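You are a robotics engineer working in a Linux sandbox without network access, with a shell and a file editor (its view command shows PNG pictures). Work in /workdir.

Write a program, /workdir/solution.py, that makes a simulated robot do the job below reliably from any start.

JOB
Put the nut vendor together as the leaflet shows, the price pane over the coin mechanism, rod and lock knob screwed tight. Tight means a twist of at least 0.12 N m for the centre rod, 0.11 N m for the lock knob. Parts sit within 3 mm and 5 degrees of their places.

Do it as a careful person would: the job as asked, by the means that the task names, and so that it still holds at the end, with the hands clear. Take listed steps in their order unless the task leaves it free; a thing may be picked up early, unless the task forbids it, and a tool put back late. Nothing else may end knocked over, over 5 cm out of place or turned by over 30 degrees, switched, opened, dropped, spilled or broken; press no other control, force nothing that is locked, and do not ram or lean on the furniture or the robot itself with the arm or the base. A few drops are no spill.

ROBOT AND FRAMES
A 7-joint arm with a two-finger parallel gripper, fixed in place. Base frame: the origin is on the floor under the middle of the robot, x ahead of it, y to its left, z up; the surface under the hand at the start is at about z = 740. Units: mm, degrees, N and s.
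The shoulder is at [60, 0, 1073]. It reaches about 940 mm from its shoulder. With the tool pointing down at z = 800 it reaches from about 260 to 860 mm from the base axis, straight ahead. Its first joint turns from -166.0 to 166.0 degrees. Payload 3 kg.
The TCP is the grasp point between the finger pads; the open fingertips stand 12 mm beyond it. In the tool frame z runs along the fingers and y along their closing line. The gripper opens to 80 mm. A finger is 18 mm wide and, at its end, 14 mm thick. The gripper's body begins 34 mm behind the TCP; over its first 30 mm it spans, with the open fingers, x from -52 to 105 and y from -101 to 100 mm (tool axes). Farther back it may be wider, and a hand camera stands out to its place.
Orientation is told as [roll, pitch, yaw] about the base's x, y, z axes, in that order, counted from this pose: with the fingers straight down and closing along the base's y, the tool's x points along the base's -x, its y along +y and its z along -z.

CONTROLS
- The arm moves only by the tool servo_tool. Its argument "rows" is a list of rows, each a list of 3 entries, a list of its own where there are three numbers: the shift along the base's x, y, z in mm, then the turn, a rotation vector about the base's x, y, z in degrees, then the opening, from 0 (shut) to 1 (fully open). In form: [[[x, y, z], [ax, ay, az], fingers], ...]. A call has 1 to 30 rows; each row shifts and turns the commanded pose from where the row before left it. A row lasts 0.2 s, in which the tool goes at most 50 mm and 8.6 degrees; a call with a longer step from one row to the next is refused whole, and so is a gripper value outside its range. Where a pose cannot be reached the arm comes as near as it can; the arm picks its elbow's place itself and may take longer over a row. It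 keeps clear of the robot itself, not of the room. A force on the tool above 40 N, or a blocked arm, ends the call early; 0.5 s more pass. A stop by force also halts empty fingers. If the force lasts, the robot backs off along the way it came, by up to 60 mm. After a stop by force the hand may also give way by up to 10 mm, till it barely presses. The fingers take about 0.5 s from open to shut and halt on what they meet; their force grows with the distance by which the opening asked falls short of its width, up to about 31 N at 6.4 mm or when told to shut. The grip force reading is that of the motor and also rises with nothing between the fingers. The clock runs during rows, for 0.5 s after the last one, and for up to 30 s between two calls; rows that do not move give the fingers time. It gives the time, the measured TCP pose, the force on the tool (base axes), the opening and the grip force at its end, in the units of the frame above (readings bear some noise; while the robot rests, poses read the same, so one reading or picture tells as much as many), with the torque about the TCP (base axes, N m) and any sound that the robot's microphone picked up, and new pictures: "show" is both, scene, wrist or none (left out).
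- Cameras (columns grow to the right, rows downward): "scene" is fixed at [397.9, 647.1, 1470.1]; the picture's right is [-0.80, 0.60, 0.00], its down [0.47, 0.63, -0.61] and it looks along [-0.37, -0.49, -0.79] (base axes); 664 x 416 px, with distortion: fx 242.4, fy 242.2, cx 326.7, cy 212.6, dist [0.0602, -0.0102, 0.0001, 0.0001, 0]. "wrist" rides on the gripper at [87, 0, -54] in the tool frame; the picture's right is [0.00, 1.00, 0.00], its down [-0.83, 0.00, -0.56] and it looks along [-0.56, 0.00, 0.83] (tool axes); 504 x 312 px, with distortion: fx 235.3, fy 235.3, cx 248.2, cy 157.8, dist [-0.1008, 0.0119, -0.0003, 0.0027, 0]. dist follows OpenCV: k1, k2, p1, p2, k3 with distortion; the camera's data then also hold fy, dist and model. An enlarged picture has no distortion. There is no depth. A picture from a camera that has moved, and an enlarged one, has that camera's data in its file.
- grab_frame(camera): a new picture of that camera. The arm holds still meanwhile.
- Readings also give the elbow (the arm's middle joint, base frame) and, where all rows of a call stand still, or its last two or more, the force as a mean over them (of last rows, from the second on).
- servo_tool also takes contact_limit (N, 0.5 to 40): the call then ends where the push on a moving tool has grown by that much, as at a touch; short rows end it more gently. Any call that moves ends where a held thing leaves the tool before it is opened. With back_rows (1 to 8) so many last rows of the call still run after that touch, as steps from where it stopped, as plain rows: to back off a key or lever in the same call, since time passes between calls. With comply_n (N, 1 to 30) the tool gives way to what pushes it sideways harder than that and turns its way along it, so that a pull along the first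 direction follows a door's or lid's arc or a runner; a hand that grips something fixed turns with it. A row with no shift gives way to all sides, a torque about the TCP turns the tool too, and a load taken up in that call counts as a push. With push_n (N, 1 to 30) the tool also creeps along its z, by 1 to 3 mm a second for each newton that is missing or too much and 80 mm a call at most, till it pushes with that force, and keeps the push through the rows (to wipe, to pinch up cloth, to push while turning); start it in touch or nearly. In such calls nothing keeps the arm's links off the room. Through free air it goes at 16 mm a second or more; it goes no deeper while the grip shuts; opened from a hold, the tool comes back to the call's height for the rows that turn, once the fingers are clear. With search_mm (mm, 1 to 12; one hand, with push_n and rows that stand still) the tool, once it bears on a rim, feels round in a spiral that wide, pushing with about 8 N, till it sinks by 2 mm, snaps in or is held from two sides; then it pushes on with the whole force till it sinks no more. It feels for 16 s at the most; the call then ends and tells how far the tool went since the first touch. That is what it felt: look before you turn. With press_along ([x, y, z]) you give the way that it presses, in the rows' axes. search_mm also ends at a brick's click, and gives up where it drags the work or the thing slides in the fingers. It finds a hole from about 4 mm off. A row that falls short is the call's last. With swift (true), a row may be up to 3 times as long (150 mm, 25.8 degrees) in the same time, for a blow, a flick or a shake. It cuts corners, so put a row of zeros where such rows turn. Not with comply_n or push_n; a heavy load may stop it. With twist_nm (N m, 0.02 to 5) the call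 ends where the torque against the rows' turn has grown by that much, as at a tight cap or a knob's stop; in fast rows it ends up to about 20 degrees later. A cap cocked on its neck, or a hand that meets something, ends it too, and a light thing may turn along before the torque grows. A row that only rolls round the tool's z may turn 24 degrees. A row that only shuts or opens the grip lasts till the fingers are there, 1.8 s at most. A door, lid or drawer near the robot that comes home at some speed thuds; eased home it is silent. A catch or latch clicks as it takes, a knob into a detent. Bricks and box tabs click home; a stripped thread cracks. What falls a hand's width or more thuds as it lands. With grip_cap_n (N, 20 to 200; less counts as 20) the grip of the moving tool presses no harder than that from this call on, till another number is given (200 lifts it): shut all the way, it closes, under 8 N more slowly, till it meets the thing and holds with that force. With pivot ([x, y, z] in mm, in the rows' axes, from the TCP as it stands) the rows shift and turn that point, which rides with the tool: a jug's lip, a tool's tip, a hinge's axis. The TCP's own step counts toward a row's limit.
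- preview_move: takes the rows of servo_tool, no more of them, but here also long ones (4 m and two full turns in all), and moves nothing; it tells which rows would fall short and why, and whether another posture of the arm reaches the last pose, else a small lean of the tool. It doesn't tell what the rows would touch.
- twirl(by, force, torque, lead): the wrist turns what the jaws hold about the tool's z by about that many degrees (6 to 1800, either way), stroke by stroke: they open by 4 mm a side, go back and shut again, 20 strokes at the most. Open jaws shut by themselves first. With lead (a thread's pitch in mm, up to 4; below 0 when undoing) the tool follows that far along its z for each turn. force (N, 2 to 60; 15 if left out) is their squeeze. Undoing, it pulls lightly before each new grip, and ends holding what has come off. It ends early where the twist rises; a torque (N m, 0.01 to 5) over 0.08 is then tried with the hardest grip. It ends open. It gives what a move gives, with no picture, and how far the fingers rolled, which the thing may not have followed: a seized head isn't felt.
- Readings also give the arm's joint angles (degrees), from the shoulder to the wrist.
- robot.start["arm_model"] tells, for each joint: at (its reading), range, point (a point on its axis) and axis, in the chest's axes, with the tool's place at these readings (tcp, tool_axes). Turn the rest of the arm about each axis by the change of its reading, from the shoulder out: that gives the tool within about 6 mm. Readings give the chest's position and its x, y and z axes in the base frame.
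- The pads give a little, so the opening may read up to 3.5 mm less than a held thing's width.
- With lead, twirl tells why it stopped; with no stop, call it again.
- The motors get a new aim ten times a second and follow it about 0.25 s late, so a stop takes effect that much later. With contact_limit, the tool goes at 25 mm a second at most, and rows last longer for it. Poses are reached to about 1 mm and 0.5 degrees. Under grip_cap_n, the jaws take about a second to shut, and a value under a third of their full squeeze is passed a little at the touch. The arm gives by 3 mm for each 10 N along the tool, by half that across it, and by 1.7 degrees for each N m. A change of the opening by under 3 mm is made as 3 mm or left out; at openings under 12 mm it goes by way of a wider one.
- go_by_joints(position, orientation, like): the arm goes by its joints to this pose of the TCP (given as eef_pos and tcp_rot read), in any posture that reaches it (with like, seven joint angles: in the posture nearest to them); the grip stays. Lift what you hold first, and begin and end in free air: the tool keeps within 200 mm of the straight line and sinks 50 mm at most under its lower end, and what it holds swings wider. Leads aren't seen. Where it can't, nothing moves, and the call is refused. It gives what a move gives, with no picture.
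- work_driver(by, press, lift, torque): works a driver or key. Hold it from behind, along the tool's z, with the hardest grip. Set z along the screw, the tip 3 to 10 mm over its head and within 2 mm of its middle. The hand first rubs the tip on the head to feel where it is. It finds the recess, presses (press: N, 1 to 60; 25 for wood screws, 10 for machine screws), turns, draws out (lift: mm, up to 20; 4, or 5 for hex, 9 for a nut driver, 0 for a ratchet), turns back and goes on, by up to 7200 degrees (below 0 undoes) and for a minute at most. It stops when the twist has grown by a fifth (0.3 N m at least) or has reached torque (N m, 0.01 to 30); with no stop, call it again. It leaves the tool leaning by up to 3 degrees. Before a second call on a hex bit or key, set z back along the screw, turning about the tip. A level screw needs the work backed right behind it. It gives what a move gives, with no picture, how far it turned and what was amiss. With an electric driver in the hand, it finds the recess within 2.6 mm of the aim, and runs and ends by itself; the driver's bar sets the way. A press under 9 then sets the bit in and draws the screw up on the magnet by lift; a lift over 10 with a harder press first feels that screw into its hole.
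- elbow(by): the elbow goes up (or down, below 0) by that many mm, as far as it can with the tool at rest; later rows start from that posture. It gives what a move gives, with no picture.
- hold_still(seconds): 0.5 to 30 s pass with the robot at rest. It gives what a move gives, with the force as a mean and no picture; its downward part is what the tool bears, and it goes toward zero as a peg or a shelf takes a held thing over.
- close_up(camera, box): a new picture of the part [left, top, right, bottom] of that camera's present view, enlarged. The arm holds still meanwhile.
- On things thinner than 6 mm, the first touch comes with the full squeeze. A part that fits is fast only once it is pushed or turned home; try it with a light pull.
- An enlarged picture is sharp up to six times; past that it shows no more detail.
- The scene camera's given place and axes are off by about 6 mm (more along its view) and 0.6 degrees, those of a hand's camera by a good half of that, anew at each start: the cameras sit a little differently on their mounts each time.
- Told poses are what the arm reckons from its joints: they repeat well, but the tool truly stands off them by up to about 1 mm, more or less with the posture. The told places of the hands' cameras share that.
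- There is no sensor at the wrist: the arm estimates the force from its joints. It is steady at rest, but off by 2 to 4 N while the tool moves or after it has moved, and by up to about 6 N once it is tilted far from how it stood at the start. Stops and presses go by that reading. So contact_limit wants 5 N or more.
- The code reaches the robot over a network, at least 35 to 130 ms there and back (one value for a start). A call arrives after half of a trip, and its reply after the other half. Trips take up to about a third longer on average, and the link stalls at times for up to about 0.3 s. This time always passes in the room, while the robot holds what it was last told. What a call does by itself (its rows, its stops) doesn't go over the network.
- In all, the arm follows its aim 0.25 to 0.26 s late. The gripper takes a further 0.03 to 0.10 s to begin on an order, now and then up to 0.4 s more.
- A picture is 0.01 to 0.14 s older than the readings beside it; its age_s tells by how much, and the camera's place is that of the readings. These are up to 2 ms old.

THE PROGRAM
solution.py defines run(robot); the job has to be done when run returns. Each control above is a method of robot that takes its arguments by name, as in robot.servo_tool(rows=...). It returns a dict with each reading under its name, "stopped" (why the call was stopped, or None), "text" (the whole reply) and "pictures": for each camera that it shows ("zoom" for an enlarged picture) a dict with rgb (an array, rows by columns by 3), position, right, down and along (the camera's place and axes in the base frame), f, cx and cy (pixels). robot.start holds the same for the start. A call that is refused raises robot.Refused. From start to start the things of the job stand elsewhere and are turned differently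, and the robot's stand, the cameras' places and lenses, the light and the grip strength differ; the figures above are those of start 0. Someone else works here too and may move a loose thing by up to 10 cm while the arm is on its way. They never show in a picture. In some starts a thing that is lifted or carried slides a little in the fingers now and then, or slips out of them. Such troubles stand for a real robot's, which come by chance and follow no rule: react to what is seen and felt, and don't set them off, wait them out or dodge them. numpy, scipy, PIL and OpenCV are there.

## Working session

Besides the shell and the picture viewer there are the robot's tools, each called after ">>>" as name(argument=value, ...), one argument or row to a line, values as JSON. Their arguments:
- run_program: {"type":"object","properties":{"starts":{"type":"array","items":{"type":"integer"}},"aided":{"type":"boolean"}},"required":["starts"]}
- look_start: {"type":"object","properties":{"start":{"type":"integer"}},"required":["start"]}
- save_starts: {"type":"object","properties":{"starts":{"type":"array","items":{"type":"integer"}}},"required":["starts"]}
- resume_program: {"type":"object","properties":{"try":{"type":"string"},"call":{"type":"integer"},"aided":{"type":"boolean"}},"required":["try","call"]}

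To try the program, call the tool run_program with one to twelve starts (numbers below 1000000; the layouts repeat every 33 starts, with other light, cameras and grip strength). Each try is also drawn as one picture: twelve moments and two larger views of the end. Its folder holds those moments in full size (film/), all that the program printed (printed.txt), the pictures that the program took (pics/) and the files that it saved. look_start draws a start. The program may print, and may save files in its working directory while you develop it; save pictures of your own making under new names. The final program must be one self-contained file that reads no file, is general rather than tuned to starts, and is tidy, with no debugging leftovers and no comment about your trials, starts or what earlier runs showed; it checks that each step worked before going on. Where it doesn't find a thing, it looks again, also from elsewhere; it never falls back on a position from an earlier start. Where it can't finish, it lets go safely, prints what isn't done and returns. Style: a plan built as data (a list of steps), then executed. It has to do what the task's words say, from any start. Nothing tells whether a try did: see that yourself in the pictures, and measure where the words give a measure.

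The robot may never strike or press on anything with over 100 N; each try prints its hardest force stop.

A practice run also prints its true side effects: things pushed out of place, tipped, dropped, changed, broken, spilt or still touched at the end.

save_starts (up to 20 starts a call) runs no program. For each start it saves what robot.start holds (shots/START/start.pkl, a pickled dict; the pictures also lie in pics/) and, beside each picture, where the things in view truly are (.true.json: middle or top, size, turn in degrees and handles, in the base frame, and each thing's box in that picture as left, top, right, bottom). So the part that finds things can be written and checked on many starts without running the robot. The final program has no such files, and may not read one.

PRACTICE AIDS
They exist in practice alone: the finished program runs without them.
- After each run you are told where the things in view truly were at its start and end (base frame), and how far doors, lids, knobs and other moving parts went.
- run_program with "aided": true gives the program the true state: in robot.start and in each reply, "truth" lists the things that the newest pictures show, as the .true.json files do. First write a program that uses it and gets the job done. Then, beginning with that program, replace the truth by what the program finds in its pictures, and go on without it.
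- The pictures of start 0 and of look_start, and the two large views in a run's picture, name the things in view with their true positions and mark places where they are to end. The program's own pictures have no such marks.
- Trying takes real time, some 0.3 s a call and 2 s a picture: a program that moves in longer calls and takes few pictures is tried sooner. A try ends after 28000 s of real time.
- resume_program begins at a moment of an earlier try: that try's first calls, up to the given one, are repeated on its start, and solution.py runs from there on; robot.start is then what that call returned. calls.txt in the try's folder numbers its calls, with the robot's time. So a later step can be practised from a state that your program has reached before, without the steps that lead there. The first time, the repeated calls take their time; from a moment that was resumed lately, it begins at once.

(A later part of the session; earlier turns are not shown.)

```bash
cd /workdir; sed -n 260,500p dev/p5_bench.py
```

```text
    def pixels(self, points):
        """Where the points lie in the hand camera's plain picture."""
        q = apply(inv(self.arm.pose @ self.camera @ self.mount), points)
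        q = q[:, :2] / np.maximum(q[:, 2:], 20)
        square_radius = np.minimum((q ** 2).sum(1, keepdims=True), 2)
        k1, k2 = self.lens["dist"][:2]
        q = q * (1 + k1 * square_radius + k2 * square_radius ** 2)
        return q * self.lens["f"] + (self.lens["cx"], self.lens["cy"])

    def picture(self, points=None, margin=8.0):
        """A view from the hand, enlarged so that it just holds the points with a margin (mm)."""
        size = np.array(self.lens["rgb"].shape[1::-1], float)
        middle, half = size / 2, size / 2
        if points is not None:
            around = margin * np.array([(1, 0, 0), (-1, 0, 0), (0, 1, 0), (0, -1, 0)])
            at = np.clip(self.pixels((points[:, None] + around).reshape(-1, 3)), 0, size)
            half = size / 2 * np.clip((np.ptp(at, axis=0) / size).max(), 1 / 6, 1)
            middle = np.clip((at.min(0) + at.max(0)) / 2, half, size - half)
        box = np.clip(np.r_[middle - half, middle + half], 0, np.r_[size, size]).round(1).tolist()
        shot = self.robot.close_up(camera="wrist", box=box)["pictures"]["zoom"]
        return View(shot, self.mount, [(finger_shape(round(self.arm.width)), self.arm.pose)])

    def in_good_view(self, points):
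        eye = self.arm.pose @ self.camera
        q = apply(inv(eye), points)
        steep = unit(eye[:3, 3] - points)[:, 2].min() > 0.8
        return steep and q[:, 2].min() > 150 and (np.abs(q[:, :2] / q[:, 2:] + (0, 0.12)) < (0.75, 0.38)).all()

    def inspect(self, kind, rough, others, turned=0):
        """Takes a close look at a place where such a part may stand."""
        corners = apply(rough, kind.shape.corners)
        if turned or not self.in_good_view(corners):
            self.overlook(corners.mean(0), turned)
        slack = ON_TABLE if self.all(BODY) else UNCALIBRATED
        return match(self.picture(corners, 30), kind, rough, 24, others, any_yaw=True, slack=slack)

    def find(self, kind, chart, others, turned=0, level=TABLE):
        """The pose of such a part among what the chart suggests, or None."""
        for rough in chart.candidates(kind, others, level):
            found = self.inspect(kind, rough, others, turned)
            if found.share >= kind.enough and found.points > 30:
                return found.pose
        return None

    def draw_chart(self, offset=0):
        """Looks over the whole table, from an inner ring of places and then from an outer one."""
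        views = []
        way = 1 if bearing(self.arm.at) < 0 else -1
        for angle in way * np.arange(-80, 81, 40) + offset:
            self.travel(ring_pose(400, angle, 1170, 20))
            views.append(self.picture())
        self.chart = Chart(views)
        for angle in way * np.arange(104, -105, -26) + offset:
            if self.chart.on_table(ring_pose(720, angle, 0, 0)[:3, 3]):
                self.travel(ring_pose(650, angle, 1130, 14))
                views.append(self.picture())
        self.chart = Chart(views)

    def calibrate(self, body):
        """Finds how the camera really sits on the hand, from views of the body from four sides."""
        views = []
        body.pose = upright(body.pose, TABLE)
        for turned, tilt, distance in ((170, 28, 285), (90, 0, 285), (10, -20, 285), (-80, 0, 285), (0, 25, 370)):
            T = self.aimed(body.middle, distance, turned, tilt)
            T = T if reachable(T) else self.aimed(body.middle, distance, turned, tilt / 4 + 8)
            if reachable(T):
                self.go_above(T)
                views.append(self.picture(body.corners))
        seen = [match(view, BODY, body.pose, 14, slack=UNCALIBRATED).pose for view in views]

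        def mount(values):
            return frame(turn(values[3:6]), values[:3])

        def place(k, values):
            T = shifted(nudged(body.pose, values[6:12], body.middle), values[12 + 3 * k:15 + 3 * k])
            return views[k].pose @ inv(views[k].told @ mount(values)) @ T

        slack = np.r_[3, 3, 3, 0.3, 0.3, 0.3, ON_TABLE, [0.25] * 3 * len(views)]
        values = np.r_[np.zeros(12), np.ravel([T[:3, 3] - body.pose[:3, 3] for T in seen])]
        items = [(view, body.shape, functools.partial(place, k), ()) for k, view in enumerate(views)]
        values, good, counts = adjust(items, slack, values, (6, 5, 4, 3, 2, 1.5, 1.5))
        if len(views) < 2 or good.sum() < 0.4 * counts.sum():
            raise Trouble("the camera could not be calibrated on the body")
        self.mount, body.pose = mount(values), nudged(body.pose, values[6:12], body.middle)
        for view, _ in self.chart.views:
            view.pose = view.told @ self.mount

    def yellowness(self, pane, views):
        """The share of yellow where a pane at that pose would bear the price label."""
        label = apply(pane, [(x, 0, z) for x in range(-36, 37, 6) for z in range(50, 79, 4)])
        total, weight = 0.0, 0.02
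        for view, classes in views:
            at = view.project(label)
            u, v = np.round(at[view.within(at) & ~view.hidden(label)]).astype(int).T
            facing = abs(unit(view.eye - label[0]) @ pane[:3, 1]) * view.scale(label[0]) / len(label)
            total, weight = total + facing * classes["yellow"][v, u].sum(), weight + facing * len(u)
        return total / weight

    def add(self, kind, T):
        """Notes a thing, and with a rack the parts that stand in it."""
        thing = Thing(kind, T)
        self.things.append(thing)
        if kind is POST_RACK:
            self.things += [Thing(POST, T @ pose(x, y, 5), TABLE + 5, thing) for x, y in POST_HOLES]
            self.things.append(Thing(ROD, T @ pose(*ROD_HOLE, 5), TABLE + 5, thing))
        if kind is PANE_RACK:
            places = sorted((T @ pose(0, y, 5) for y in SLOTS), key=lambda at: -self.yellowness(at, self.chart.views))
            self.things += [Thing(PANE if k else PRICE_PANE, at, TABLE + 5, thing) for k, at in enumerate(places)]
        return thing

    def take_stock(self):
        """Finds all parts; what is missed is looked for again from other places."""
        missing = [BODY, LID, DECK, POST_RACK, PANE_RACK, DRAWER, WHEEL, COVER, SLEEVE, SLEEVE, SLEEVE, MECHANISM, KNOB]
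        for offset, turned in ((0, 0), (13, 50), (-9, -50)):
            self.draw_chart(offset)
            leaflet = None if self.all(LEAFLET) else self.chart.leaflet()
            if leaflet is not None:
                self.add(LEAFLET, leaflet)
            for kind in list(missing):
                T = self.find(kind, self.chart, self.others(), turned)
                if T is not None:
                    missing.remove(kind)
                    thing = self.add(kind, T)
                    if kind is BODY:
                        self.calibrate(thing)
            if not missing:
                return
        raise Trouble("not found: " + ", ".join(kind.name for kind in missing))

    def recheck(self, thing, span=6):
        """Looks at a thing where it should stand and notes its exact pose; False if it is gone, None if hidden."""
        view = self.picture(thing.corners, span + 2)
        found = match(view, thing.kind, upright(thing.pose, thing.level), span, self.others(thing))
        if found.points < 40 or (self.held and found.points < 250 and found.share < 0.8):
            return None
        if found.share < thing.kind.enough:
            return False
        self.relocate(thing, found.pose)
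        return True

    def locate(self, thing):
        """Makes sure where a thing stands, with a free view of it."""
        self.overlook(thing.middle)
        if not self.recheck(thing, 12):
            self.seek(thing)

    def room(self, thing, T):
        """The distance from the thing's footprint, were it at T, to the other things; 0 near the table's edge."""
        shape = thing.shape
        if not all(map(self.chart.on_table, apply(T, shape.corners + 25 * np.sign(shape.corners))[::2])):
            return 0
        footprint = apply(T, list(itertools.product(*np.linspace(shape.low, shape.high, 8).T[:2], [1.0])))
        return min(other.shape.distance(apply(inv(other.pose), footprint))
                   for other in self.things if other is not thing and not other.carrier)

    def free_places(self, part):
        """Poses on the table within easy reach where the part has room, near and roomy ones first."""
        yaws = (0, 45, 90, 135) if part.kind.period else (0,)
        grid = itertools.product(range(360, 700, 40), range(-100, 101, 5), yaws)
        places = [pose(*ring_pose(r, angle, TABLE, 0)[:3, 3], angle + yaw) for r, angle, yaw in grid]
        rooms = [(self.room(part, T), T) for T in places]
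        rooms.sort(key=lambda pair: norm(pair[1][:3, 3] - part.middle) / 10 - min(pair[0], 70))
        return [T for room, T in rooms if room > 12]

    def seek(self, thing):
        """Finds a thing that is not where it stood: near that place, else anywhere on the table."""
        group = [other for other in self.things if other.root is thing.root]
        for turned in (0, 70, -60, None):
            if turned is None:
                self.draw_chart(7)
            else:
                self.overlook(thing.middle, turned)
            chart = self.chart if turned is None else Chart([self.picture()], self.chart.table)
            T = self.find(thing.kind, chart, self.others(*group), turned or 0, thing.level)
            if T is not None:
                period = thing.kind.period or 1
                T = T @ pose(yaw=period * round((yaw_of(thing.pose) - yaw_of(T)) / period))
                self.relocate(thing.root, T @ inv(thing.pose) @ thing.root.pose)
                return
        raise Trouble(f"the {thing.kind.name} cannot be found")

    def ground(self, point, others):
        """A pose on whatever lies uppermost under the point."""
        column = np.r_[point[:2], TABLE] + np.arange(230)[:, None] * UP
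        solid = [column[shape.holds(apply(inv(T), column)), 2].max(initial=TABLE) for shape, T in others]
        return pose(*point[:2], max(solid))

    def survey(self, part, place):
        """The likeliest pose of a part that lies near the place in any way, from three views."""
        size = norm(part.shape.high - part.shape.low) / 2
        middle = place[:3, 3] + 0.7 * size * UP
        around = middle + (size + 20) * SIX_WAYS
        self.overlook(middle)
        views = [self.picture(around)]
        for turned in (0, 90):
            self.go_above(self.aimed(middle, 300, turned, 0))
            views.append(self.picture(around))
        fits = [match_fallen(views, part.kind, lean, place, self.others(part)) for lean in (0, *part.kind.leans)]
        return max(fits, key=lambda found: found.share)

    def fallen_pose(self, part, point):
        """The pose of a part that has fallen near the point, once it is in the middle of the views; else None."""
        fits, enough = [], part.kind.enough_fallen
        while len(fits) < 3:
            found = self.survey(part, self.ground(point, self.others(part)))
            fits.append(found)
            before, point = point, apply(found.pose, part.shape.middle)
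            if found.share < 0.7 * enough or (found.share > enough and norm((point - before)[:2]) < 14):
                break
        best = max(fits, key=lambda found: found.share)
        return best.pose if best.share > enough else None

    def fall_places(self, part):
        """Where a fallen part may be: where it came down, then where its colour shows near by, then anywhere."""
        yield part.middle
        alike = self.others(part, *self.all(POST_RACK), *self.all(PANE_RACK))
        views = []
        for turned in (0, 90):
            self.overlook(np.r_[part.middle[:2], TABLE], turned)
            views.append(self.picture())
        for near in (True, False):
            if not near:
                self.draw_chart(7)
            chart = Chart(views, self.chart.table) if near else self.chart
            for rough in chart.candidates(part.kind, alike, TABLE, 3):
                yield apply(rough, (0, part.kind.patch[2], 0))

    def search(self, part):
        """Finds a fallen part and notes how it lies; False if it is not found."""
        poses = (self.fallen_pose(part, point) for point in self.fall_places(part))
        T = next((T for T in poses if T is not None), None)
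        if T is None:
            return False
        if abs(lean_of(T)) < 5:
            T = upright(T, TABLE if T[2, 3] < TABLE + 2 else T[2, 3])
        if not (part.carrier and T[2, 2] == 1 and norm(T[:3, 3] - part.pose[:3, 3]) < 4):
            part.carrier, part.level = None, T[2, 3]
        part.pose = T
        return True
```

```bash
cd /workdir; cat dev/p6_grasp.py
```

```text
# ---------------------------------------------------------------- choosing a grasp

ANY = tuple(np.arange(7.5, 360, 15))
TILTS = (0, 8, -8, 16, -16, 22, -22, 28, -28, 31, 34, -34, 37, 40, -40, 46, 52)
HOVER = 45.0

# at: the TCP on the part; yaws: the tool's yaws there; spare: how much wider than the part the fingers open
# skew: how far the fingers come down askew on a thin wall, which turns to them as they close
Grip = namedtuple("Grip", "at yaws width spare skew", defaults=(0,))

GRIPS = {
    MECHANISM.name: [Grip((0, -1.8, 49.3), (0, 180), 8.5, 14), Grip((0, 0, 40), (90, 270), 59.7, 14)],
    DRAWER.name: [Grip((0, 0, 66), (90, 270), 4, 16), Grip((0, 0, 46), (0, 180), 40.3, 14)],
    DECK.name: [Grip((x, y, 24.5), yaws, 23.9, 11)
                for x, y, yaws in ((53, 0, (90, 270)), (-53, 0, (90, 270)), (0, 53, (0, 180)))],
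    WHEEL.name: [Grip((0, 0, 27), ANY, 22.2, 14)],
    SLEEVE.name: [Grip((0, 0, 26.5), ANY, 27, 14)],
    COVER.name: [Grip((0, -28, 17), (90, 270), 3.4, 16)],
    ROD.name: [Grip((0, 0, 80), ANY, 16, 12)],
    POST.name: [Grip((0, 0, 107), (0, 90, 180, 270), 13.8, 12)],
    PANE.name: [Grip((0, 0, 89), (0, 180), 3, 15)],
    PRICE_PANE.name: [Grip((0, 0, 89), (0, 180), 3, 15)],
    LID.name: [Grip((0, 0, 23), (0, 90, 180, 270), 39.3, 14)],
    KNOB.name: [Grip((0, 0, 15), ANY, 27, 14)],
}


def skewed(kind, offsets=(0,)):
    """Variants of a part's first grip, askew and off its middle."""
    grip = GRIPS[kind.name][0]
    return [grip._replace(at=(x, *grip.at[1:]), spare=grip.spare + 32 * np.tan(np.radians(abs(skew))), skew=skew)
            for x in offsets for skew in (0, -22, 22, -45, 45) if x or skew]


# grips that only serve to move a part on the table
MAKESHIFTS = {
    MECHANISM.name: skewed(MECHANISM, (0, -16, 16)),
    DRAWER.name: skewed(DRAWER),
    COVER.name: [Grip((0, -28, 17), (0, 180), 21.2, 12), *skewed(COVER)],
    LID.name: [Grip((0, 0, 23), ANY, 39.3, 14)],
    KNOB.name: [Grip((0, 0, 21), ANY, 27, 14)],
}

# grips on a part that lies: across it, or on its two ends; yaws count from its x
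LYING_GRIPS = {
    MECHANISM.name: [Grip((0, 0, 32), (0, 180), 59.7, 14), Grip((0, 0, 20), (0, 180), 59.7, 14),
                     Grip((0, -2, 22), (90, 270), 44, 14)],
    SLEEVE.name: [Grip((0, 0, 15), (0, 180), 27, 12), Grip((0, 0, 10), (90, 270), 20.2, 16)],
    ROD.name: [Grip((0, 0, z), (0, 180), 16, 12) for z in (71, 40, 10)],
    POST.name: [Grip((0, 0, z), (0, 180), 13.8, 12) for z in (84, 100, 55)],
    KNOB.name: [Grip((0, 0, 11), (0, 180), 27, 12), Grip((0, 0, 9.5), (90, 270), 19.1, 12)],
}

# pick, tool: the tool's pose on the part before and after the fingers close
# turn: the part's yaw on its seat; early: how far above the seat it is let go
Grasp = namedtuple("Grasp", "cost grip pick tool turn early")


def grips_of(kind, makeshift):
    return GRIPS[kind.name] + (MAKESHIFTS.get(kind.name, []) if makeshift else [])


def grip_pose(grip, yaw, tilt):
    """The tool's pose on the part; tilted fingers reach no lower than upright ones."""
    T = tool_pose(grip.at, yaw, tilt)
    return shifted(T, (grip.at[2] - 11.5 - apply(T, [(-9, 0, 11.5), (9, 0, 11.5)])[:, 2].min()) * UP)


def release_opening(grip):
    return max(grip.width + 9, 12.5)


def clearance(T, opening, items, pads=True):
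    """The least distance from the hand at T to the shapes and the table; below 0 if they meet.

    The wrist's distance counts for less, as its place is known only roughly.
    """
    fingers, balls = finger_shape(round(opening), pads), wrist_balls(T)
    tips = apply(T, np.vstack([p.corners for p in (*PALM.prisms, *fingers.prisms)]))
    least, drops = tips[:, 2].min() - TABLE, np.array([0, 1, 2, 4, 8])
    for shape, place in items:
        back = inv(place)
        least = min(least, (shape.distance(apply(back, balls)) - WRIST - 10) / 4)
        q = apply(back, tips)
        if least > 0 and (q.min(0) < shape.high + 12).all() and (q.max(0) > shape.low - 12).all():
            walls = apply(inv(back @ T), shape.walls[shape.walls[:, 2] > q[:, 2].min() - 12])
            sunk = shape.holds(np.vstack([q - drop * UP for drop in drops])).reshape(len(drops), -1).any(1)
            least = min(least, PALM.distance(walls, 12), fingers.distance(walls, 12), *(drops[sunk] - 1))
    return least


def strain(T, rise):
    """How awkward the arm is at T and `rise` above it; infinite if it cannot get there."""
    if not (reachable(T) and reachable(shifted(T, rise * UP))):
        return np.inf
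    return max(0, stretch(T) - 670, 270 - stretch(T)) / 8 + max(0, abs(twist(T) - 45) - 110) / 12 + abs(twist(T)) / 150


def crowding(gap):
    return np.inf if gap < 0.4 else 6 / (gap + 1) if gap < 12 else 0.0


def room_to_take(kind, start, grip, tool, others):
    """The open hand's clearance from the part itself and from the others."""
    T, opening = start @ tool, grip.width + grip.spare
    return min(clearance(T, opening, [(kind.shape, start)], pads=False), clearance(T, opening, others))


def likenesses(kind, T):
    """The poses that a fallen part at T may be taken to have; one that can roll has its x level in them."""
    if T[2, 2] > 0.85 or kind is MECHANISM:
        return [T]
    T = T @ pose(yaw=np.degrees(np.arctan2(-T[2, 0], T[2, 1])))
    if kind is POST:
        return [T, T @ frame(turn((0, 180, 0)), (0, 0, kind.shape.high[2]))]
    return [T @ pose(yaw=yaw) for yaw in range(0, 180 if T[2, 2] < -0.98 else 1, 30)]


def lying_tools(kind, lean):
    """Grips and tool poses on a part that lies at that lean, with the fingers' tips below the gripped point."""
    T = kind.shape.resting(lean)
    for grip, depth in itertools.product(LYING_GRIPS.get(kind.name, ()), (9, 3)):
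        x, y, z = apply(T, grip.at)
        for yaw, tilt in itertools.product(grip.yaws, (46, 38, 28, 14, 0, -14, -24, -40)):
            if yaw % 180 == 0 or abs(T[2, 2]) < 0.3:
                above = grip._replace(at=(x, y, max(z - depth, 2) + 11.5))
                yield grip, inv(T) @ grip_pose(above, yaw - 90, tilt), 9 - depth


def fallen_grasps(kind, start, others):
    """The ways to take a part that lies or leans, the easiest first: each is a pose of the part and a grasp."""
    ways = []
    for T in likenesses(kind, start):
        usual = [(grip, grip_pose(grip, yaw, 0), 0) for grip in GRIPS[kind.name] for yaw in grip.yaws]
        for grip, tool, cost in usual if T[2, 2] > 0.85 else lying_tools(kind, np.degrees(np.arctan2(*T[2, 1:3]))):
            cost += strain(T @ tool, HOVER)
            if cost < np.inf:
                cost += crowding(room_to_take(kind, T, grip, tool, others))
                ways.append((T, Grasp(cost, grip, tool, tool, 0, 0)))
    return sorted((way for way in ways if way[1].cost < np.inf), key=lambda way: way[1].cost)


def takeable(kind, start, others, spare=0):
    """Whether some grasp picks the part up, with that much room and reach to spare."""
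    if abs(lean_of(start)) > 5:
        return bool(fallen_grasps(kind, start, others))
    tools = ((grip, grip_pose(grip, yaw + grip.skew, tilt))
             for tilt in TILTS for grip in grips_of(kind, True) for yaw in grip.yaws)
    return any(strain(farther(start, 2 * spare) @ tool, HOVER) < np.inf
               and crowding(room_to_take(kind, start, grip, tool, others) - spare) < np.inf for grip, tool in tools)


def choose_grasp(kind, start, seat, entry, others, shunned=()):
    """The easiest grasp with which a part can be both taken at `start` and brought to its seat, or None."""
    options = []
    for grip in grips_of(kind, makeshift=not entry):
        for yaw, tilt in itertools.product(grip.yaws, TILTS):
            tool = grip_pose(grip, yaw, tilt)
            taking = strain(start @ grip_pose(grip, yaw + grip.skew, tilt), HOVER) + abs(tilt) / 5 + max(0, -tilt) / 10
            taking += 4 * (grip not in GRIPS[kind.name]) + abs(grip.skew) / 10
            taking += 8 * sum(norm(turn_between(tool, old)) < 40 for old in shunned)
            for turned in np.arange(0, 360, kind.period or 15) if taking < np.inf else ():
                cost = taking + strain(seat @ pose(yaw=turned) @ tool, entry + 15)
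                options.append((cost, grip, yaw, tilt, turned))

    @functools.lru_cache(maxsize=None)
    def at_pick(grip, yaw, tilt):
        return crowding(room_to_take(kind, start, grip, grip_pose(grip, yaw + grip.skew, tilt), others))

    @functools.lru_cache(maxsize=None)
    def at_seat(grip, yaw, tilt, turned):
        T = seat @ pose(yaw=turned) @ grip_pose(grip, yaw, tilt)
        cheapest = (np.inf, 0)
        for early in (0, 1, 2, 4, 7, 10):
            if early <= 0.3 * entry and 1.5 * early < cheapest[0]:
                gap = clearance(shifted(T, early * UP), release_opening(grip), others)
                cheapest = min(cheapest, (crowding(gap) + 1.5 * early, early))
        return cheapest

    best = None
    for cost, grip, yaw, tilt, turned in sorted(options):
        if cost >= (best.cost if best else np.inf):
            break
        if at_pick(grip, yaw, tilt) < np.inf:
            same = (grip, (yaw + turned) % 360, tilt, 0) if grip.yaws is ANY else (grip, yaw, tilt, turned)
            placing, early = at_seat(*same)
            cost += at_pick(grip, yaw, tilt) + placing
            if cost < (best.cost if best else np.inf):
                pick, tool = grip_pose(grip, yaw + grip.skew, tilt), grip_pose(grip, yaw, tilt)
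                best = Grasp(cost, grip, pick, tool, turned, early)
    return best
```

```bash
cd /workdir; sed -n 1,290p dev/p7_job.py
```

```text
# ---------------------------------------------------------------- the job

# onto: the part that takes it; seats: its poses on that part; entry: how far above a seat they first meet
Step = namedtuple("Step", "kind onto seats entry thread", defaults=(None,))

# depth: how far the part is screwed down from its seat; torque: the twist at which it counts as tight
# squeeze: a grip under which the pads begin to slide on the part at about one and a half times that twist
Thread = namedtuple("Thread", "depth torque squeeze")

PLAN = [
    Step(MECHANISM, BODY, [pose(0, -62.5, 39.8)], 44.7),
    Step(DRAWER, BODY, [pose(0, 38, 11.5)], 73),
    Step(DECK, BODY, [pose(0, 0, 78.1)], 50),
    Step(WHEEL, DECK, [pose(0, 0, 10.9)], 39),
    Step(SLEEVE, WHEEL, [pose(x, y, 1.8) for x, y in POCKETS], 12),
    Step(COVER, DECK, [pose(0, 0, 35)], 15),
    Step(ROD, DECK, [pose(0, 0, 43.9)], 6, Thread(6, 0.12, 60)),
    Step(POST, DECK, [pose(x, y, 10.9) for x, y in CORNERS], 16),
    Step(PRICE_PANE, DECK, [pose(0, -54.6, 26.8)], 94),
    Step(PANE, DECK, [pose(yaw=yaw) @ pose(0, -54.6, 26.8) for yaw in (90, 180, 270)], 94),
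    Step(LID, DECK, [pose(0, 0, 113.8)], 34),
    Step(KNOB, LID, [pose(0, 0, 28.3)], 7, Thread(6.8, 0.11, 20)),
]

PITCH = 1.0

# how far beside its seat a part is lined up, try after try
OFFSETS = [(0, 0), (0, 0), (0.8, 0), (-0.8, 0), (0, 0.7), (0, -0.7), (1.6, 0), (-1.6, 0)]

# the moves by which the pane rack may be slid, the slightest first
SLIDES = [pose(yaw=way) @ pose(length, yaw=turned - way)
          for length, turned in sorted(itertools.product((0, 21, 42), (0, -12, 12, -24, 24)), key=norm)
          for way in range(0, 360, 30 if length else 360)]


class Target(namedtuple("Target", "base seat entry")):
    """A place for a part: a seat on a base, or on the table if there is no base."""

    @property
    def pose(self):
        return self.base.pose @ self.seat if self.base else self.seat

    @property
    def level(self):
        return self.seat[2, 3] + (self.base.level if self.base else 0)


class Fitter(Bench):
    """Takes the parts one by one and sets them on their seats."""

    def __init__(self, robot):
        super().__init__(robot)
        self.grasp, self.home, self.gripped = None, None, 0.0
        self.failed = []

    # ------------------------------------------------------------ taking

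    def hover(self, T, grasp, shunned):
        """Brings the open hand over a part at T."""
        self.arm.opening = grasp.grip.width + grasp.grip.spare
        if not self.dip_to(shifted(T @ grasp.pick, HOVER * UP)):
            shunned.append(grasp.tool)
            raise Trouble("the hand met something on its way down")

    def approach(self, part, target, shunned):
        """Hovers over the part with a grasp that suits the target, once the part is seen to be there."""
        sign = part.carrier if part.shape.clear else part
        for _ in range(4):
            before = upright(part.pose, part.level)
            grasp = choose_grasp(part.kind, before, target.pose, target.entry, self.others(part), shunned)
            if grasp is None:
                return None
            self.hover(before, grasp, shunned)
            part.astray = not self.recheck(sign)
            if part.astray:
                self.seek(part.carrier if part.shape.tall and part.carrier else part)
            elif norm(part.pose[:3, 3] - before[:3, 3]) < 5:
                part.pose = pose(*part.pose[:3, 3], yaw_of(part.pose if part.kind.period else before))
                return grasp
        raise Trouble(f"the {part.kind.name} is not where it is expected")

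    def close_on(self, part, grasp):
        """Lowers the fingers and closes them on the part; gives its pose in the hand."""
        arm = self.arm
        T = part.pose @ grasp.pick
        aim = arm.corrected(T)
        over = shifted(aim, 30 * UP)
        stopped = arm.follow([*line(arm.aim, over, 8), *line(over, aim, 5)], contact_limit=8)
        if stopped and arm.error(T)[2] < -25:
            arm.move(aim, 5, contact_limit=8)
        missed = arm.error(T)
        if norm(missed) > 3:
            raise Trouble(f"the fingers do not get down to the {part.kind.name}")
        arm.fingers(0)
        if abs(arm.width + 1 - grasp.grip.width) > min(2.5, 0.6 * grasp.grip.width):
            raise Trouble(f"the fingers did not close on the {part.kind.name}")
        return shifted(inv(grasp.tool), missed[:3] @ T[:3, :3] * (1, 0, 1))

    def take(self, part, grasp):
        """Closes the fingers on the part and lifts it."""
        arm = self.arm
        self.in_hand = self.close_on(part, grasp)
        seat = part.pose @ grasp.pick @ inv(grasp.tool)
        seat[2, 3] = part.level
        self.home = Target(part.carrier, inv(part.carrier.pose) @ seat, 15) if part.carrier else Target(None, seat, 0)
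        self.held, self.grasp, self.gripped, part.carrier = part, grasp, arm.width, None
        others = self.others(part)
        if not part.shape.clear:
            found = fit([self.picture(part.corners, 5)], part.shape, part.pose, (0.6, 0.4, 0.3, 0.5, 0.05, 1.0), others,
                        about=grasp.tool[:3, 3], axes=arm.pose[:3, :3])
            if found.share >= part.kind.enough:
                self.in_hand = inv(arm.pose) @ found.pose
        if not self.lift(25):
            self.release(self.home, 0)
            raise Trouble(f"the {part.kind.name} did not come up")

    def lift(self, height):
        """Draws the held part straight up; if it is caught, eases it back and gives False."""
        arm, start = self.arm, self.arm.aim
        step, limit = (1.5, 9) if self.held.kind in (ROD, KNOB) else (4, 20)
        stopped = arm.shift(height * UP, step, contact_limit=limit)
        self.check_hold()
        if stopped:
            arm.move(start, 2, contact_limit=limit)
        return not stopped

    def check_hold(self):
        if self.arm.width < 0.5 * self.gripped:
            raise Trouble(f"the {self.held.kind.name} slipped out")

    def look_at_pane(self):
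        """The pose of the held pane, which the camera sees edge-on, from the two ends of its nearer edge."""
        tool = self.arm.pose
        T = tool @ inv(self.grasp.tool)
        along, across, up = T[:3, 0], tool[:3, 1], T[:3, 2]
        side = np.sign(along @ tool[:3, 0]) * self.held.shape.high[0]
        rows, errors = list(np.diag([1, 0.25, 1])), [0, 0, 0]
        lean = 0.0
        for height, reach, second in ((CHAMFER, 18, 0), (self.held.shape.high[2] - CHAMFER, 10, 1.4 * CHAMFER)):
            corner = apply(T, (side, 0, height))
            view = self.picture(corner[None], reach + 4)
            end = view.strip_end(corner, across, reach, second)
            if not second:
                lean = view.strip_offset(end + np.arange(2, 12, 0.5)[:, None] * up, across)
            normal = unit(np.cross(across, end - view.eye)) / 0.15
            rows.append([along @ normal, up @ normal, np.radians(np.cross(across, corner - tool[:3, 3]) @ normal)])
            errors.append((end - corner) @ normal)
        forward, rise, swing = np.linalg.lstsq(np.array(rows), np.array(errors), rcond=None)[0]
        return nudged(T, np.r_[forward * along + rise * up + lean * across, swing * across], tool[:3, 3])

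    def look_at_part(self):
        """The pose of the held part, which may have slid down, swung or spun in the fingers."""
        part, tool = self.held, self.arm.pose
        others = self.others(part)
        view = self.picture(np.vstack([part.corners, part.corners - 8 * UP]), 3)
        options = dict(about=self.grasp.tool[:3, 3], axes=tool[:3, :3])
        fits = [fit([view], part.shape, part.pose, (0.3, 0.3, 0.3, 0.5, 0.5, 0.5), others, **options)]
        across = np.cross(tool[:3, 1], UP)
        for drops in np.arange(1, 13, 0.5).reshape(3, -1):
            swung = [nudged(part.pose, np.r_[0, 0, 0, angle * tool[:3, 1]], tool[:3, 3]) for angle in (-3, 0, 3)]
            shifts = np.array([x * across - z * UP for x in np.arange(-1.5, 1.6, 0.5) for z in drops])
            for start in scan([view], part.shape, swung, shifts, 0.6, others):
                fits.append(fit([view], part.shape, start, (1, 0.3, 1, 1, 2, 0.5), others, **options))
        if part.kind in (WHEEL, LID):
            spun = [part.pose @ pose(yaw=yaw) for yaw in range(-16, 17, 2)]
            for start in scan([view], part.shape, spun, np.outer(np.arange(0, 7, 0.5), -UP), 0.8, others):
                fits.append(fit([view], part.shape, start, (0.5, 0.3, 1, 1, 1, 2), others, **options))
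        return max(fits, key=lambda f: f.share + 0.06 * (f is fits[0])).pose

    def look_in_hand(self):
        self.check_hold()
        self.in_hand = inv(self.arm.pose) @ (self.look_at_pane() if self.held.shape.clear else self.look_at_part())

    # ------------------------------------------------------------ placing

    def mouth(self, target):
        """The pose at which the held part enters its seat; for a pane, between the tops of its posts."""
        T = shifted(target.pose, target.entry * UP)
        if not (self.held.shape.clear and target.base.kind is DECK):
            return T
        tops = []
        for side in (-1, 1):
            foot = apply(target.pose, (side * CORNERS[-1][0], 0, 0))
            post = min(self.all(POST), key=lambda thing: norm(thing.pose[:3, 3] - foot))
            view = self.picture(post.corners[post.corners[:, 2] > post.middle[2]], 10)
            found = fit([view], post.shape, post.pose, (0.3, 0.3, 0.3, 0.6, 0.6, 2), self.others(post),
                        about=np.zeros(3))
            tops.append(apply(found.pose if found.share >= POST.enough else post.pose, (0, 0, post.shape.high[2])))
        along = tops[1] - tops[0]
        return pose(*np.mean(tops, 0)[:2], T[2, 3], np.degrees(np.arctan2(along[1], along[0])))

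    def plain_behind(self, T):
        """Whether the held part's nearer edge would show against the bare table, with the tool at T."""
        eye, corners = (T @ self.camera)[:3, 3], self.held.shape.corners
        ends = apply(T @ self.in_hand, corners[apply(self.in_hand, corners)[:, 0] > 0])
        rays = (ends[:, None] + 0.06 * norm(ends - eye)[:, None, None] * SIX_WAYS).reshape(-1, 3) - eye
        ground = eye + rays * (TABLE + 1 - eye[2]) / np.minimum(rays[:, 2:], -1)
        hidden = any(shape.hides(apply(inv(place), ground), apply(inv(place), eye)).any()
                     for shape, place in self.others(self.held))
        return not hidden and all(map(self.chart.on_table, ground))

    def lookouts(self, T, target):
        """Poses beside and above T from which the held part neither hides its base nor shows against it."""
        if self.held.shape.clear:
            outward = target.pose[:3, 1] * (-1 if target.seat[:3, 3] @ target.seat[:3, 1] < 0 else 1)
            asides = [distance * outward for distance in (45, 60, 75, 95, 120, -100, -125, 150)]
        else:
            jutting = apply(self.in_hand, self.held.shape.corners)[:, 0].max()
            asides = [min(0, 30 - jutting) * unit(T[:3, 0] * (1, 1, 0))]
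        rise = max(0, self.headroom(T))
        poses = [within_reach(shifted(T, aside + max(rise, self.headroom(shifted(T, aside))) * UP)) for aside in asides]
        return sorted(poses, key=lambda place: not self.plain_behind(place))[:4]

    def confirm(self, base, span):
        if base and self.recheck(base, span) is False:
            raise Trouble(f"the {base.kind.name} is not where it is expected")

    def insert(self, target, turned, early, offset):
        """Lines the held part up just over its seat and lowers it; gives how far above the seat it stopped."""
        arm, spin = self.arm, pose(yaw=turned)
        above = shifted(target.pose @ spin, (target.entry + 20) * UP) @ inv(self.in_hand)
        ends = []
        for lookout in self.lookouts(above, target):
            self.travel(lookout)
            self.look_in_hand()
            ends.append(apply(self.in_hand, self.held.shape.corners))
            if any(np.abs(ends[-1] - earlier).max() < 1.5 for earlier in ends[:-1]):
                break
        high = within_reach(shifted(above, (arm.aim[2, 3] - above[2, 3]) * UP))
        self.confirm(target.base, 10)
        near = arm.corrected(shifted(target.pose @ spin, (target.entry + 12) * UP) @ inv(self.in_hand))
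        if arm.follow([*line(arm.aim, high, 8), *line(high, near, 8)], contact_limit=10):
            raise Trouble(f"the {self.held.kind.name} met something over its seat")
        if not self.held.shape.clear:
            self.look_in_hand()
        self.confirm(target.base, 4)
        tip, back = self.in_hand[:3, 3], inv(self.in_hand)
        mouth = shifted(self.mouth(target) @ spin, (arm.pose[:3, :2] @ offset) * (1, 1, 0))
        over, seat = shifted(mouth, 3.5 * UP) @ back, target.pose @ spin @ back
        stopped = arm.move(arm.corrected(over), 5, contact_limit=10) or arm.land(over, tip)
        inside = shifted(arm.aim, -7 * UP)
        bottom = shifted(arm.aim, seat[:3, 3] - over[:3, 3] + (early or -2.5) * UP)
        stopped = stopped or arm.follow([*line(arm.aim, inside, 2), *line(inside, bottom, 3)], contact_limit=6.5)
        if stopped and -arm.error(seat, tip)[2] > early + 2:
            arm.move(bottom, 3, contact_limit=6.5)
        self.check_hold()
        return -arm.error(seat, tip)[2] - early

    def release(self, target, turned):
        """Lets the held part go at the target and draws the fingers up."""
        arm, part = self.arm, self.held
        arm.move(shifted(arm.aim, max(0, arm.at[2] - arm.aim[2, 3]) * UP))
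        self.held, part.carrier, part.level = None, target.base, target.level
        part.pose = target.pose @ pose(yaw=turned)
        self.let_go(self.grasp.grip)

    def lay_down(self, T):
        """Lowers the held part to a pose on the table till it touches, and lets it go."""
        self.travel(shifted(T, 30 * UP) @ inv(self.in_hand))
        self.arm.move(self.arm.corrected(shifted(T, -2 * UP) @ inv(self.in_hand)), 3, contact_limit=6.5)
        self.check_hold()
        self.release(Target(None, T, 0), 0)

    def let_go(self, grip):
        for wider in (0, 6, 12):
            self.arm.fingers(release_opening(grip) + wider)
            if not self.arm.shift(HOVER * UP, 5, contact_limit=10):
                return
        raise Trouble("the fingers do not come clear")

    def put(self, target, turned, early):
        """Sets the held part on its seat; where it meets an edge, it is lined up anew."""
        for offset in OFFSETS:
            if self.insert(target, turned, early, offset) < max(2.5, 0.12 * target.entry) or not self.lift(12):
                return self.release(target, turned)
        raise Trouble(f"the {self.held.kind.name} does not go in")

    def sits(self, part, target):
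        """Looks whether a part sits on the target; if it is seen elsewhere near by, notes that."""
        period = part.kind.period or 1
        T = target.pose @ pose(yaw=period * round((yaw_of(part.pose) - yaw_of(target.pose)) / period))
        for turned in (0, 60):
            if turned:
                self.overlook(part.middle, turned)
            view = self.picture(np.vstack([part.corners, part.corners + 8 * UP]), 5)
            fits = [fit([view], part.shape, shifted(T, rise * UP), (1, 1, 1, 1, 1, 2), self.others(part))
                    for rise in (0, 3, 6, 10)]
            found = max(fits, key=lambda f: f.share + 0.08 * (f is fits[0]))
```

```bash
cd /workdir; sed -n 290,570p dev/p7_job.py
```

```text
            found = max(fits, key=lambda f: f.share + 0.08 * (f is fits[0]))
            off = apply(found.pose, part.shape.middle) - apply(T, part.shape.middle)
            askew = turn_between(T, found.pose) * (1, 1, part.kind.period > 0)
            if found.share >= part.kind.enough and norm(off) < 2.6 and norm(askew) < 4:
                part.pose, part.level = upright(found.pose, T[2, 3]) if part.kind is WHEEL else T, target.level
                return True
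        if found.share >= part.kind.enough:
            part.pose, part.level = found.pose, found.pose[2, 3]
        return False

    def screw(self, part, thread, target):
        """Turns a part home till the twist has twice passed what counts as tight, then till the pads slide."""
        arm, grip = self.arm, GRIPS[part.kind.name][0]
        home = target._replace(seat=shifted(target.seat, -thread.depth * UP))
        at = apply(target.pose, grip.at)
        T = tool_pose(at, bearing(at) + 100)
        arm.opening = grip.width + grip.spare
        if not self.dip_to(shifted(T, HOVER * UP)) or arm.move(arm.corrected(T), 5, contact_limit=8):
            raise Trouble(f"the fingers met something on the way to the {part.kind.name}")
        stops = 0
        for by in (1080, 1080, 540, 360, 360):
            stops = stops + 1 if arm.twirl(by, thread.squeeze, 1.4 * thread.torque, PITCH) else 0
            if stops == 2:
                break
        arm.roll(60 - twist(arm.aim))
        arm.shift((apply(home.pose, grip.at)[2] + 2 - arm.at[2]) * UP, 2, contact_limit=8)
        arm.fingers(0, grip_cap_n=thread.squeeze)
        gripped = abs(arm.width + 1 - grip.width) < 2.5
        arm.roll(-70, 4)
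        arm.fingers(grip.width + grip.spare, grip_cap_n=200)
        arm.shift(HOVER * UP, 5, contact_limit=10)
        if not (self.sits(part, home) and gripped):
            raise Trouble(f"the {part.kind.name} did not screw tight")

    # ------------------------------------------------------------ making way

    def set_aside(self, part, suits):
        """Moves a part to a free place of the table that suits; False if there is none."""
        others = self.others(part)
        for place, yaw in itertools.product(self.free_places(part)[:40], range(0, part.kind.period or 1, 180)):
            T = place @ pose(yaw=yaw)
            if suits(T) and choose_grasp(part.kind, part.pose, T, 0, others):
                return self.bring(part, Target(None, T, 0), [])
        return False

    def movable(self):
        """The parts not yet fitted that can stand on the table."""
        return [thing for thing in self.things
                if thing.kind.name in GRIPS and not thing.shape.clear and thing.root.kind is not BODY]

    def free_without(self, part, gone, added=()):
        return takeable(part.kind, part.pose, [*self.others(part, *gone), *added])

    def clear_way(self, part):
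        """Sets aside the parts that keep the hand from this one; False if that cannot be done or does not help."""
        blockers = [thing for thing in self.movable() if thing is not part]
        if not self.free_without(part, blockers):
            return False
        for thing in sorted(blockers, key=lambda thing: -norm(thing.middle - part.middle)):
            if self.free_without(part, set(blockers) - {thing}):
                blockers.remove(thing)
        return all(self.set_aside(thing, lambda T: self.free_without(part, blockers, [(thing.shape, T)]))
                   for thing in sorted(blockers, key=lambda thing: radius(thing.middle)))

    def fetch(self, part, target, crowd=None):
        """Moves a part to where it can be taken, from among the crowd, with a grasp that suits the target."""
        return not part.shape.clear and self.clear_way(part) and self.set_aside(
            part, lambda T: choose_grasp(part.kind, T, target.pose, target.entry, crowd or self.others(part)))

    def rehearse(self, steps):
        """Goes through the steps in thought; gives each part that could not be taken, with its target and crowd."""
        stuck = []
        with self.supposing():
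            for step in steps:
                for part, target in self.errands(step):
                    crowd = self.others(part)
                    if not (choose_grasp(part.kind, farther(part.pose), target.pose, target.entry, crowd)
                            if part.shape.clear else takeable(part.kind, part.pose, crowd, spare=1)):
                        stuck.append((part, Target(None, target.pose, target.entry), crowd))
                    part.pose = target.pose
        return stuck

    def better_place(self, handle, barred, steps):
        """A pose near the pane rack's first one that leaves the barred parts and all panes within reach, or None."""
        rack, grasp = handle.carrier, choose_grasp(handle.kind, handle.pose, handle.pose, 0, self.others(handle))
        for slide in SLIDES if grasp else ():
            with self.supposing():
                self.relocate(rack, rack.first @ slide)
                tool = handle.pose @ grasp.tool
                if (self.room(rack, rack.pose) > 6 and reachable(tool) and clearance(tool, 18, self.others(handle)) > 2
                        and all(takeable(part.kind, part.pose, self.others(part, *self.movable()), spare=2)
                                for part in barred)
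                        and not any(part.shape.clear for part, _, _ in self.rehearse(steps))):
                    return rack.pose
        return None

    def slide_rack(self, handle, barred, steps):
        """Slides the pane rack a little, by one of its panes, so that the barred parts can be taken."""
        rack, goal = handle.carrier, self.better_place(handle, barred, steps)
        grasp = None if goal is None else self.approach(handle, Target(None, handle.pose, 0), [])
        if grasp:
            self.close_on(handle, grasp)
            before = self.arm.pose
            self.arm.move(goal @ inv(rack.pose) @ self.arm.aim, 2.5, contact_limit=12)
            self.relocate(rack, upright(self.arm.pose @ inv(before) @ rack.pose, TABLE))
            self.let_go(grasp.grip)
            self.locate(rack)

    def look_ahead(self, steps):
        """Brings within reach, as far as that can be done now, the parts that would be out of it in their turn."""
        stuck = self.rehearse(steps)
        barred = [part for part, _, _ in stuck if part.shape.clear or not self.free_without(part, self.movable())]
        panes = [thing for thing in self.things if thing.shape.clear and thing.root.kind is PANE_RACK]
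        if barred and panes:
            handle = min(panes, key=lambda pane: radius(pane.middle))
            with contextlib.suppress(Trouble):
                self.persist(functools.partial(self.slide_rack, handle, barred, steps), Target(handle.root, pose(), 0))
            stuck = self.rehearse(steps)
        for part, target, crowd in stuck:
            with contextlib.suppress(Trouble):
                self.persist(functools.partial(self.fetch, part, target, crowd), target)

    # ------------------------------------------------------------ fallen parts

    def landings(self, part, grasp, lean, places):
        """The poses at that lean on the places in which the hand can set the part down, the easiest first."""
        rest, opening = part.shape.resting(lean), release_opening(grasp.grip)
        tool = pose(z=TABLE) @ rest @ grasp.tool
        if tool[2, 2] > -0.66 or clearance(tool, opening, ()) < 0.4 + 2 * (abs(lean) < 45):
            return []
        others, needed = self.others(part), 15 + 0.45 * abs(rest[:2, 2] @ (0, part.shape.high[2]))
        poses = [place @ pose(yaw=yaw) @ rest for place in places if self.room(part, place) > needed
                 for yaw in range(0, 360, 90)]
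        costs = [strain(T @ grasp.tool, HOVER) + crowding(clearance(T @ grasp.tool, opening, others)) for T in poses]
        return [poses[k] for k in np.argsort(costs, kind="stable") if costs[k] < np.inf]

    def righting(self, part, ways, places):
        """A way to take a fallen part and a pose to leave it in: upright, about to drop upright, or on its side."""
        leans = [lean for lean in (0, 10, 20, 30) if lean * part.shape.high[2] < 650] + [100, 112]
        for lean, (T, grasp) in itertools.product(leans, ways):
            if lean < 90 or abs(lean_of(T)) > 135:
                for sign in (1, -1) if abs(lean_of(T)) > 170 else (np.sign(lean_of(T)),):
                    for goal in self.landings(part, grasp, sign * lean, places):
                        return T, grasp, goal
        return None

    def relaying(self, part, ways, places):
        """A way to take a fallen part, and a pose in which it still lies but can be righted."""
        for T, grasp in ways[:6]:
            lean = 90 if part.shape.tall else min((0, *part.kind.leans), key=lambda rest: abs(wrap(rest - lean_of(T))))
            for goal in self.landings(part, grasp, lean, places)[:6]:
                if self.righting(part, fallen_grasps(part.kind, goal, self.others(part)), places):
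                    return T, grasp, goal
        return None

    def stand_up(self, part):
        """Makes one move toward standing a fallen part up."""
        if not takeable(part.kind, part.pose, self.others(part)):
            self.clear_way(part)
        ways, places = fallen_grasps(part.kind, part.pose, self.others(part)), self.free_places(part)[:30]
        ways = [way for way in ways if all(norm(step_between(way[1].tool, old)) > 9 for old in self.failed)] or ways
        plan = self.righting(part, ways, places) or self.relaying(part, ways, places)
        if not plan:
            raise Trouble(f"there is no way to stand the {part.kind.name} up")
        part.pose, grasp, goal = plan
        part.level = part.pose[2, 3]
        self.failed.append(grasp.tool)
        self.hover(part.pose, grasp, [])
        self.take(part, grasp)
        self.lay_down(goal)
        self.failed.clear()

    def retrieve(self, part):
        """Finds a part that went astray and, if it lies, stands it up."""
        for _ in range(5):
            if part.shape.clear or not self.search(part) or lean_of(part.pose) == 0:
                part.astray = False
                return
            self.stand_up(part)
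        raise Trouble(f"the {part.kind.name} does not stand up")

    # ------------------------------------------------------------ the steps

    def recover(self, target):
        """After a trouble: notes where a part that slipped out should have come down, and gets the hand clear."""
        arm, part = self.arm, self.held
        if part and arm.width < 0.5 * self.gripped:
            fell = Target(None, upright(arm.pose @ self.in_hand, TABLE), 0)
            place = next(place for place in (self.home, target, fell) if norm((place.pose - fell.pose)[:2, 3]) < 15)
            self.held, part.carrier, part.level, part.pose = None, place.base, place.level, place.pose
            part.astray = True
        if not self.held:
            arm.fingers(max(arm.opening, arm.width + 10))
        arm.move(within_reach(shifted(arm.aim, HOVER * UP)), 5, contact_limit=15)

    def put_back(self):
        self.put(self.home, 0, 0)

    def bring(self, part, target, shunned):
        """Takes the part and sets it on the target; False if no one grasp serves for both."""
        grasp = self.approach(part, target, shunned)
        if grasp:
            shunned.append(grasp.tool)
            self.take(part, grasp)
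            self.put(target, grasp.turn, grasp.early)
        return grasp is not None

    def seat(self, part, target, shunned):
        """Gets a part onto its seat; if need be by way of the table, and with other parts set aside first."""
        if part.carrier is target.base and self.sits(part, target):
            return
        if not self.bring(part, target, shunned):
            if not (self.fetch(part, target) and self.bring(part, target, [])):
                raise Trouble(f"there is no way to grasp the {part.kind.name}")
        if not self.sits(part, target):
            raise Trouble(f"the {part.kind.name} does not sit on its seat")

    def persist(self, action, target):
        """Carries out an action at the target, starting afresh after each trouble."""
        trouble = None
        for _ in range(5):
            try:
                if self.held:
                    self.put_back()
                for thing in self.things:
                    if thing.astray:
                        self.retrieve(thing)
                if trouble and target.base:
                    self.locate(target.base)
                return action()
            except Trouble as error:
                trouble = error
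                self.recover(target)
        raise trouble

    def errands(self, step):
        """The step's parts with their targets: the farthest seat first, each with the nearest part that is left."""
        base = self.all(step.onto)[0]
        seats = sorted(step.seats, key=lambda seat: -radius((base.pose @ seat)[:3, 3]))
        parts = sorted(self.all(step.kind), key=lambda part: radius(part.middle))
        return [(part, Target(base, seat, step.entry)) for part, seat in zip(parts, seats)]

    def do(self, step, later):
        """Carries out a step, once the parts of the later steps are sure to stay within reach."""
        self.look_ahead([step, *later])
        for part, target in self.errands(step):
            self.persist(functools.partial(self.seat, part, target, []), target)
            if step.thread:
                self.persist(functools.partial(self.screw, part, step.thread, target), target)

    def stand_clear(self):
        """Sets down what is still held and raises the hand over everything."""
        if self.held:
            with contextlib.suppress(Trouble):
                self.put_back()
        if self.held:
            with contextlib.suppress(Trouble):
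                places = [T for T in self.free_places(self.held) if reachable(T @ inv(self.in_hand))]
                self.lay_down(places[0] if places else upright(self.held.pose, TABLE))
        with contextlib.suppress(Trouble):
            self.arm.shift(max(0, self.headroom(self.arm.aim) + 60) * UP, 8, contact_limit=15)


def run(robot):
    fitter, done = Fitter(robot), 0
    try:
        fitter.take_stock()
        for step in PLAN:
            fitter.do(step, PLAN[done + 1:])
            done += 1
    except Trouble as trouble:
        print(f"Stopped: {trouble}.")
    fitter.stand_clear()
    if done < len(PLAN):
        print("Not done:", ", ".join(step.kind.name for step in PLAN[done:]))
    else:
        print("The nut vendor is put together; the rod and the lock knob are screwed tight.")
```

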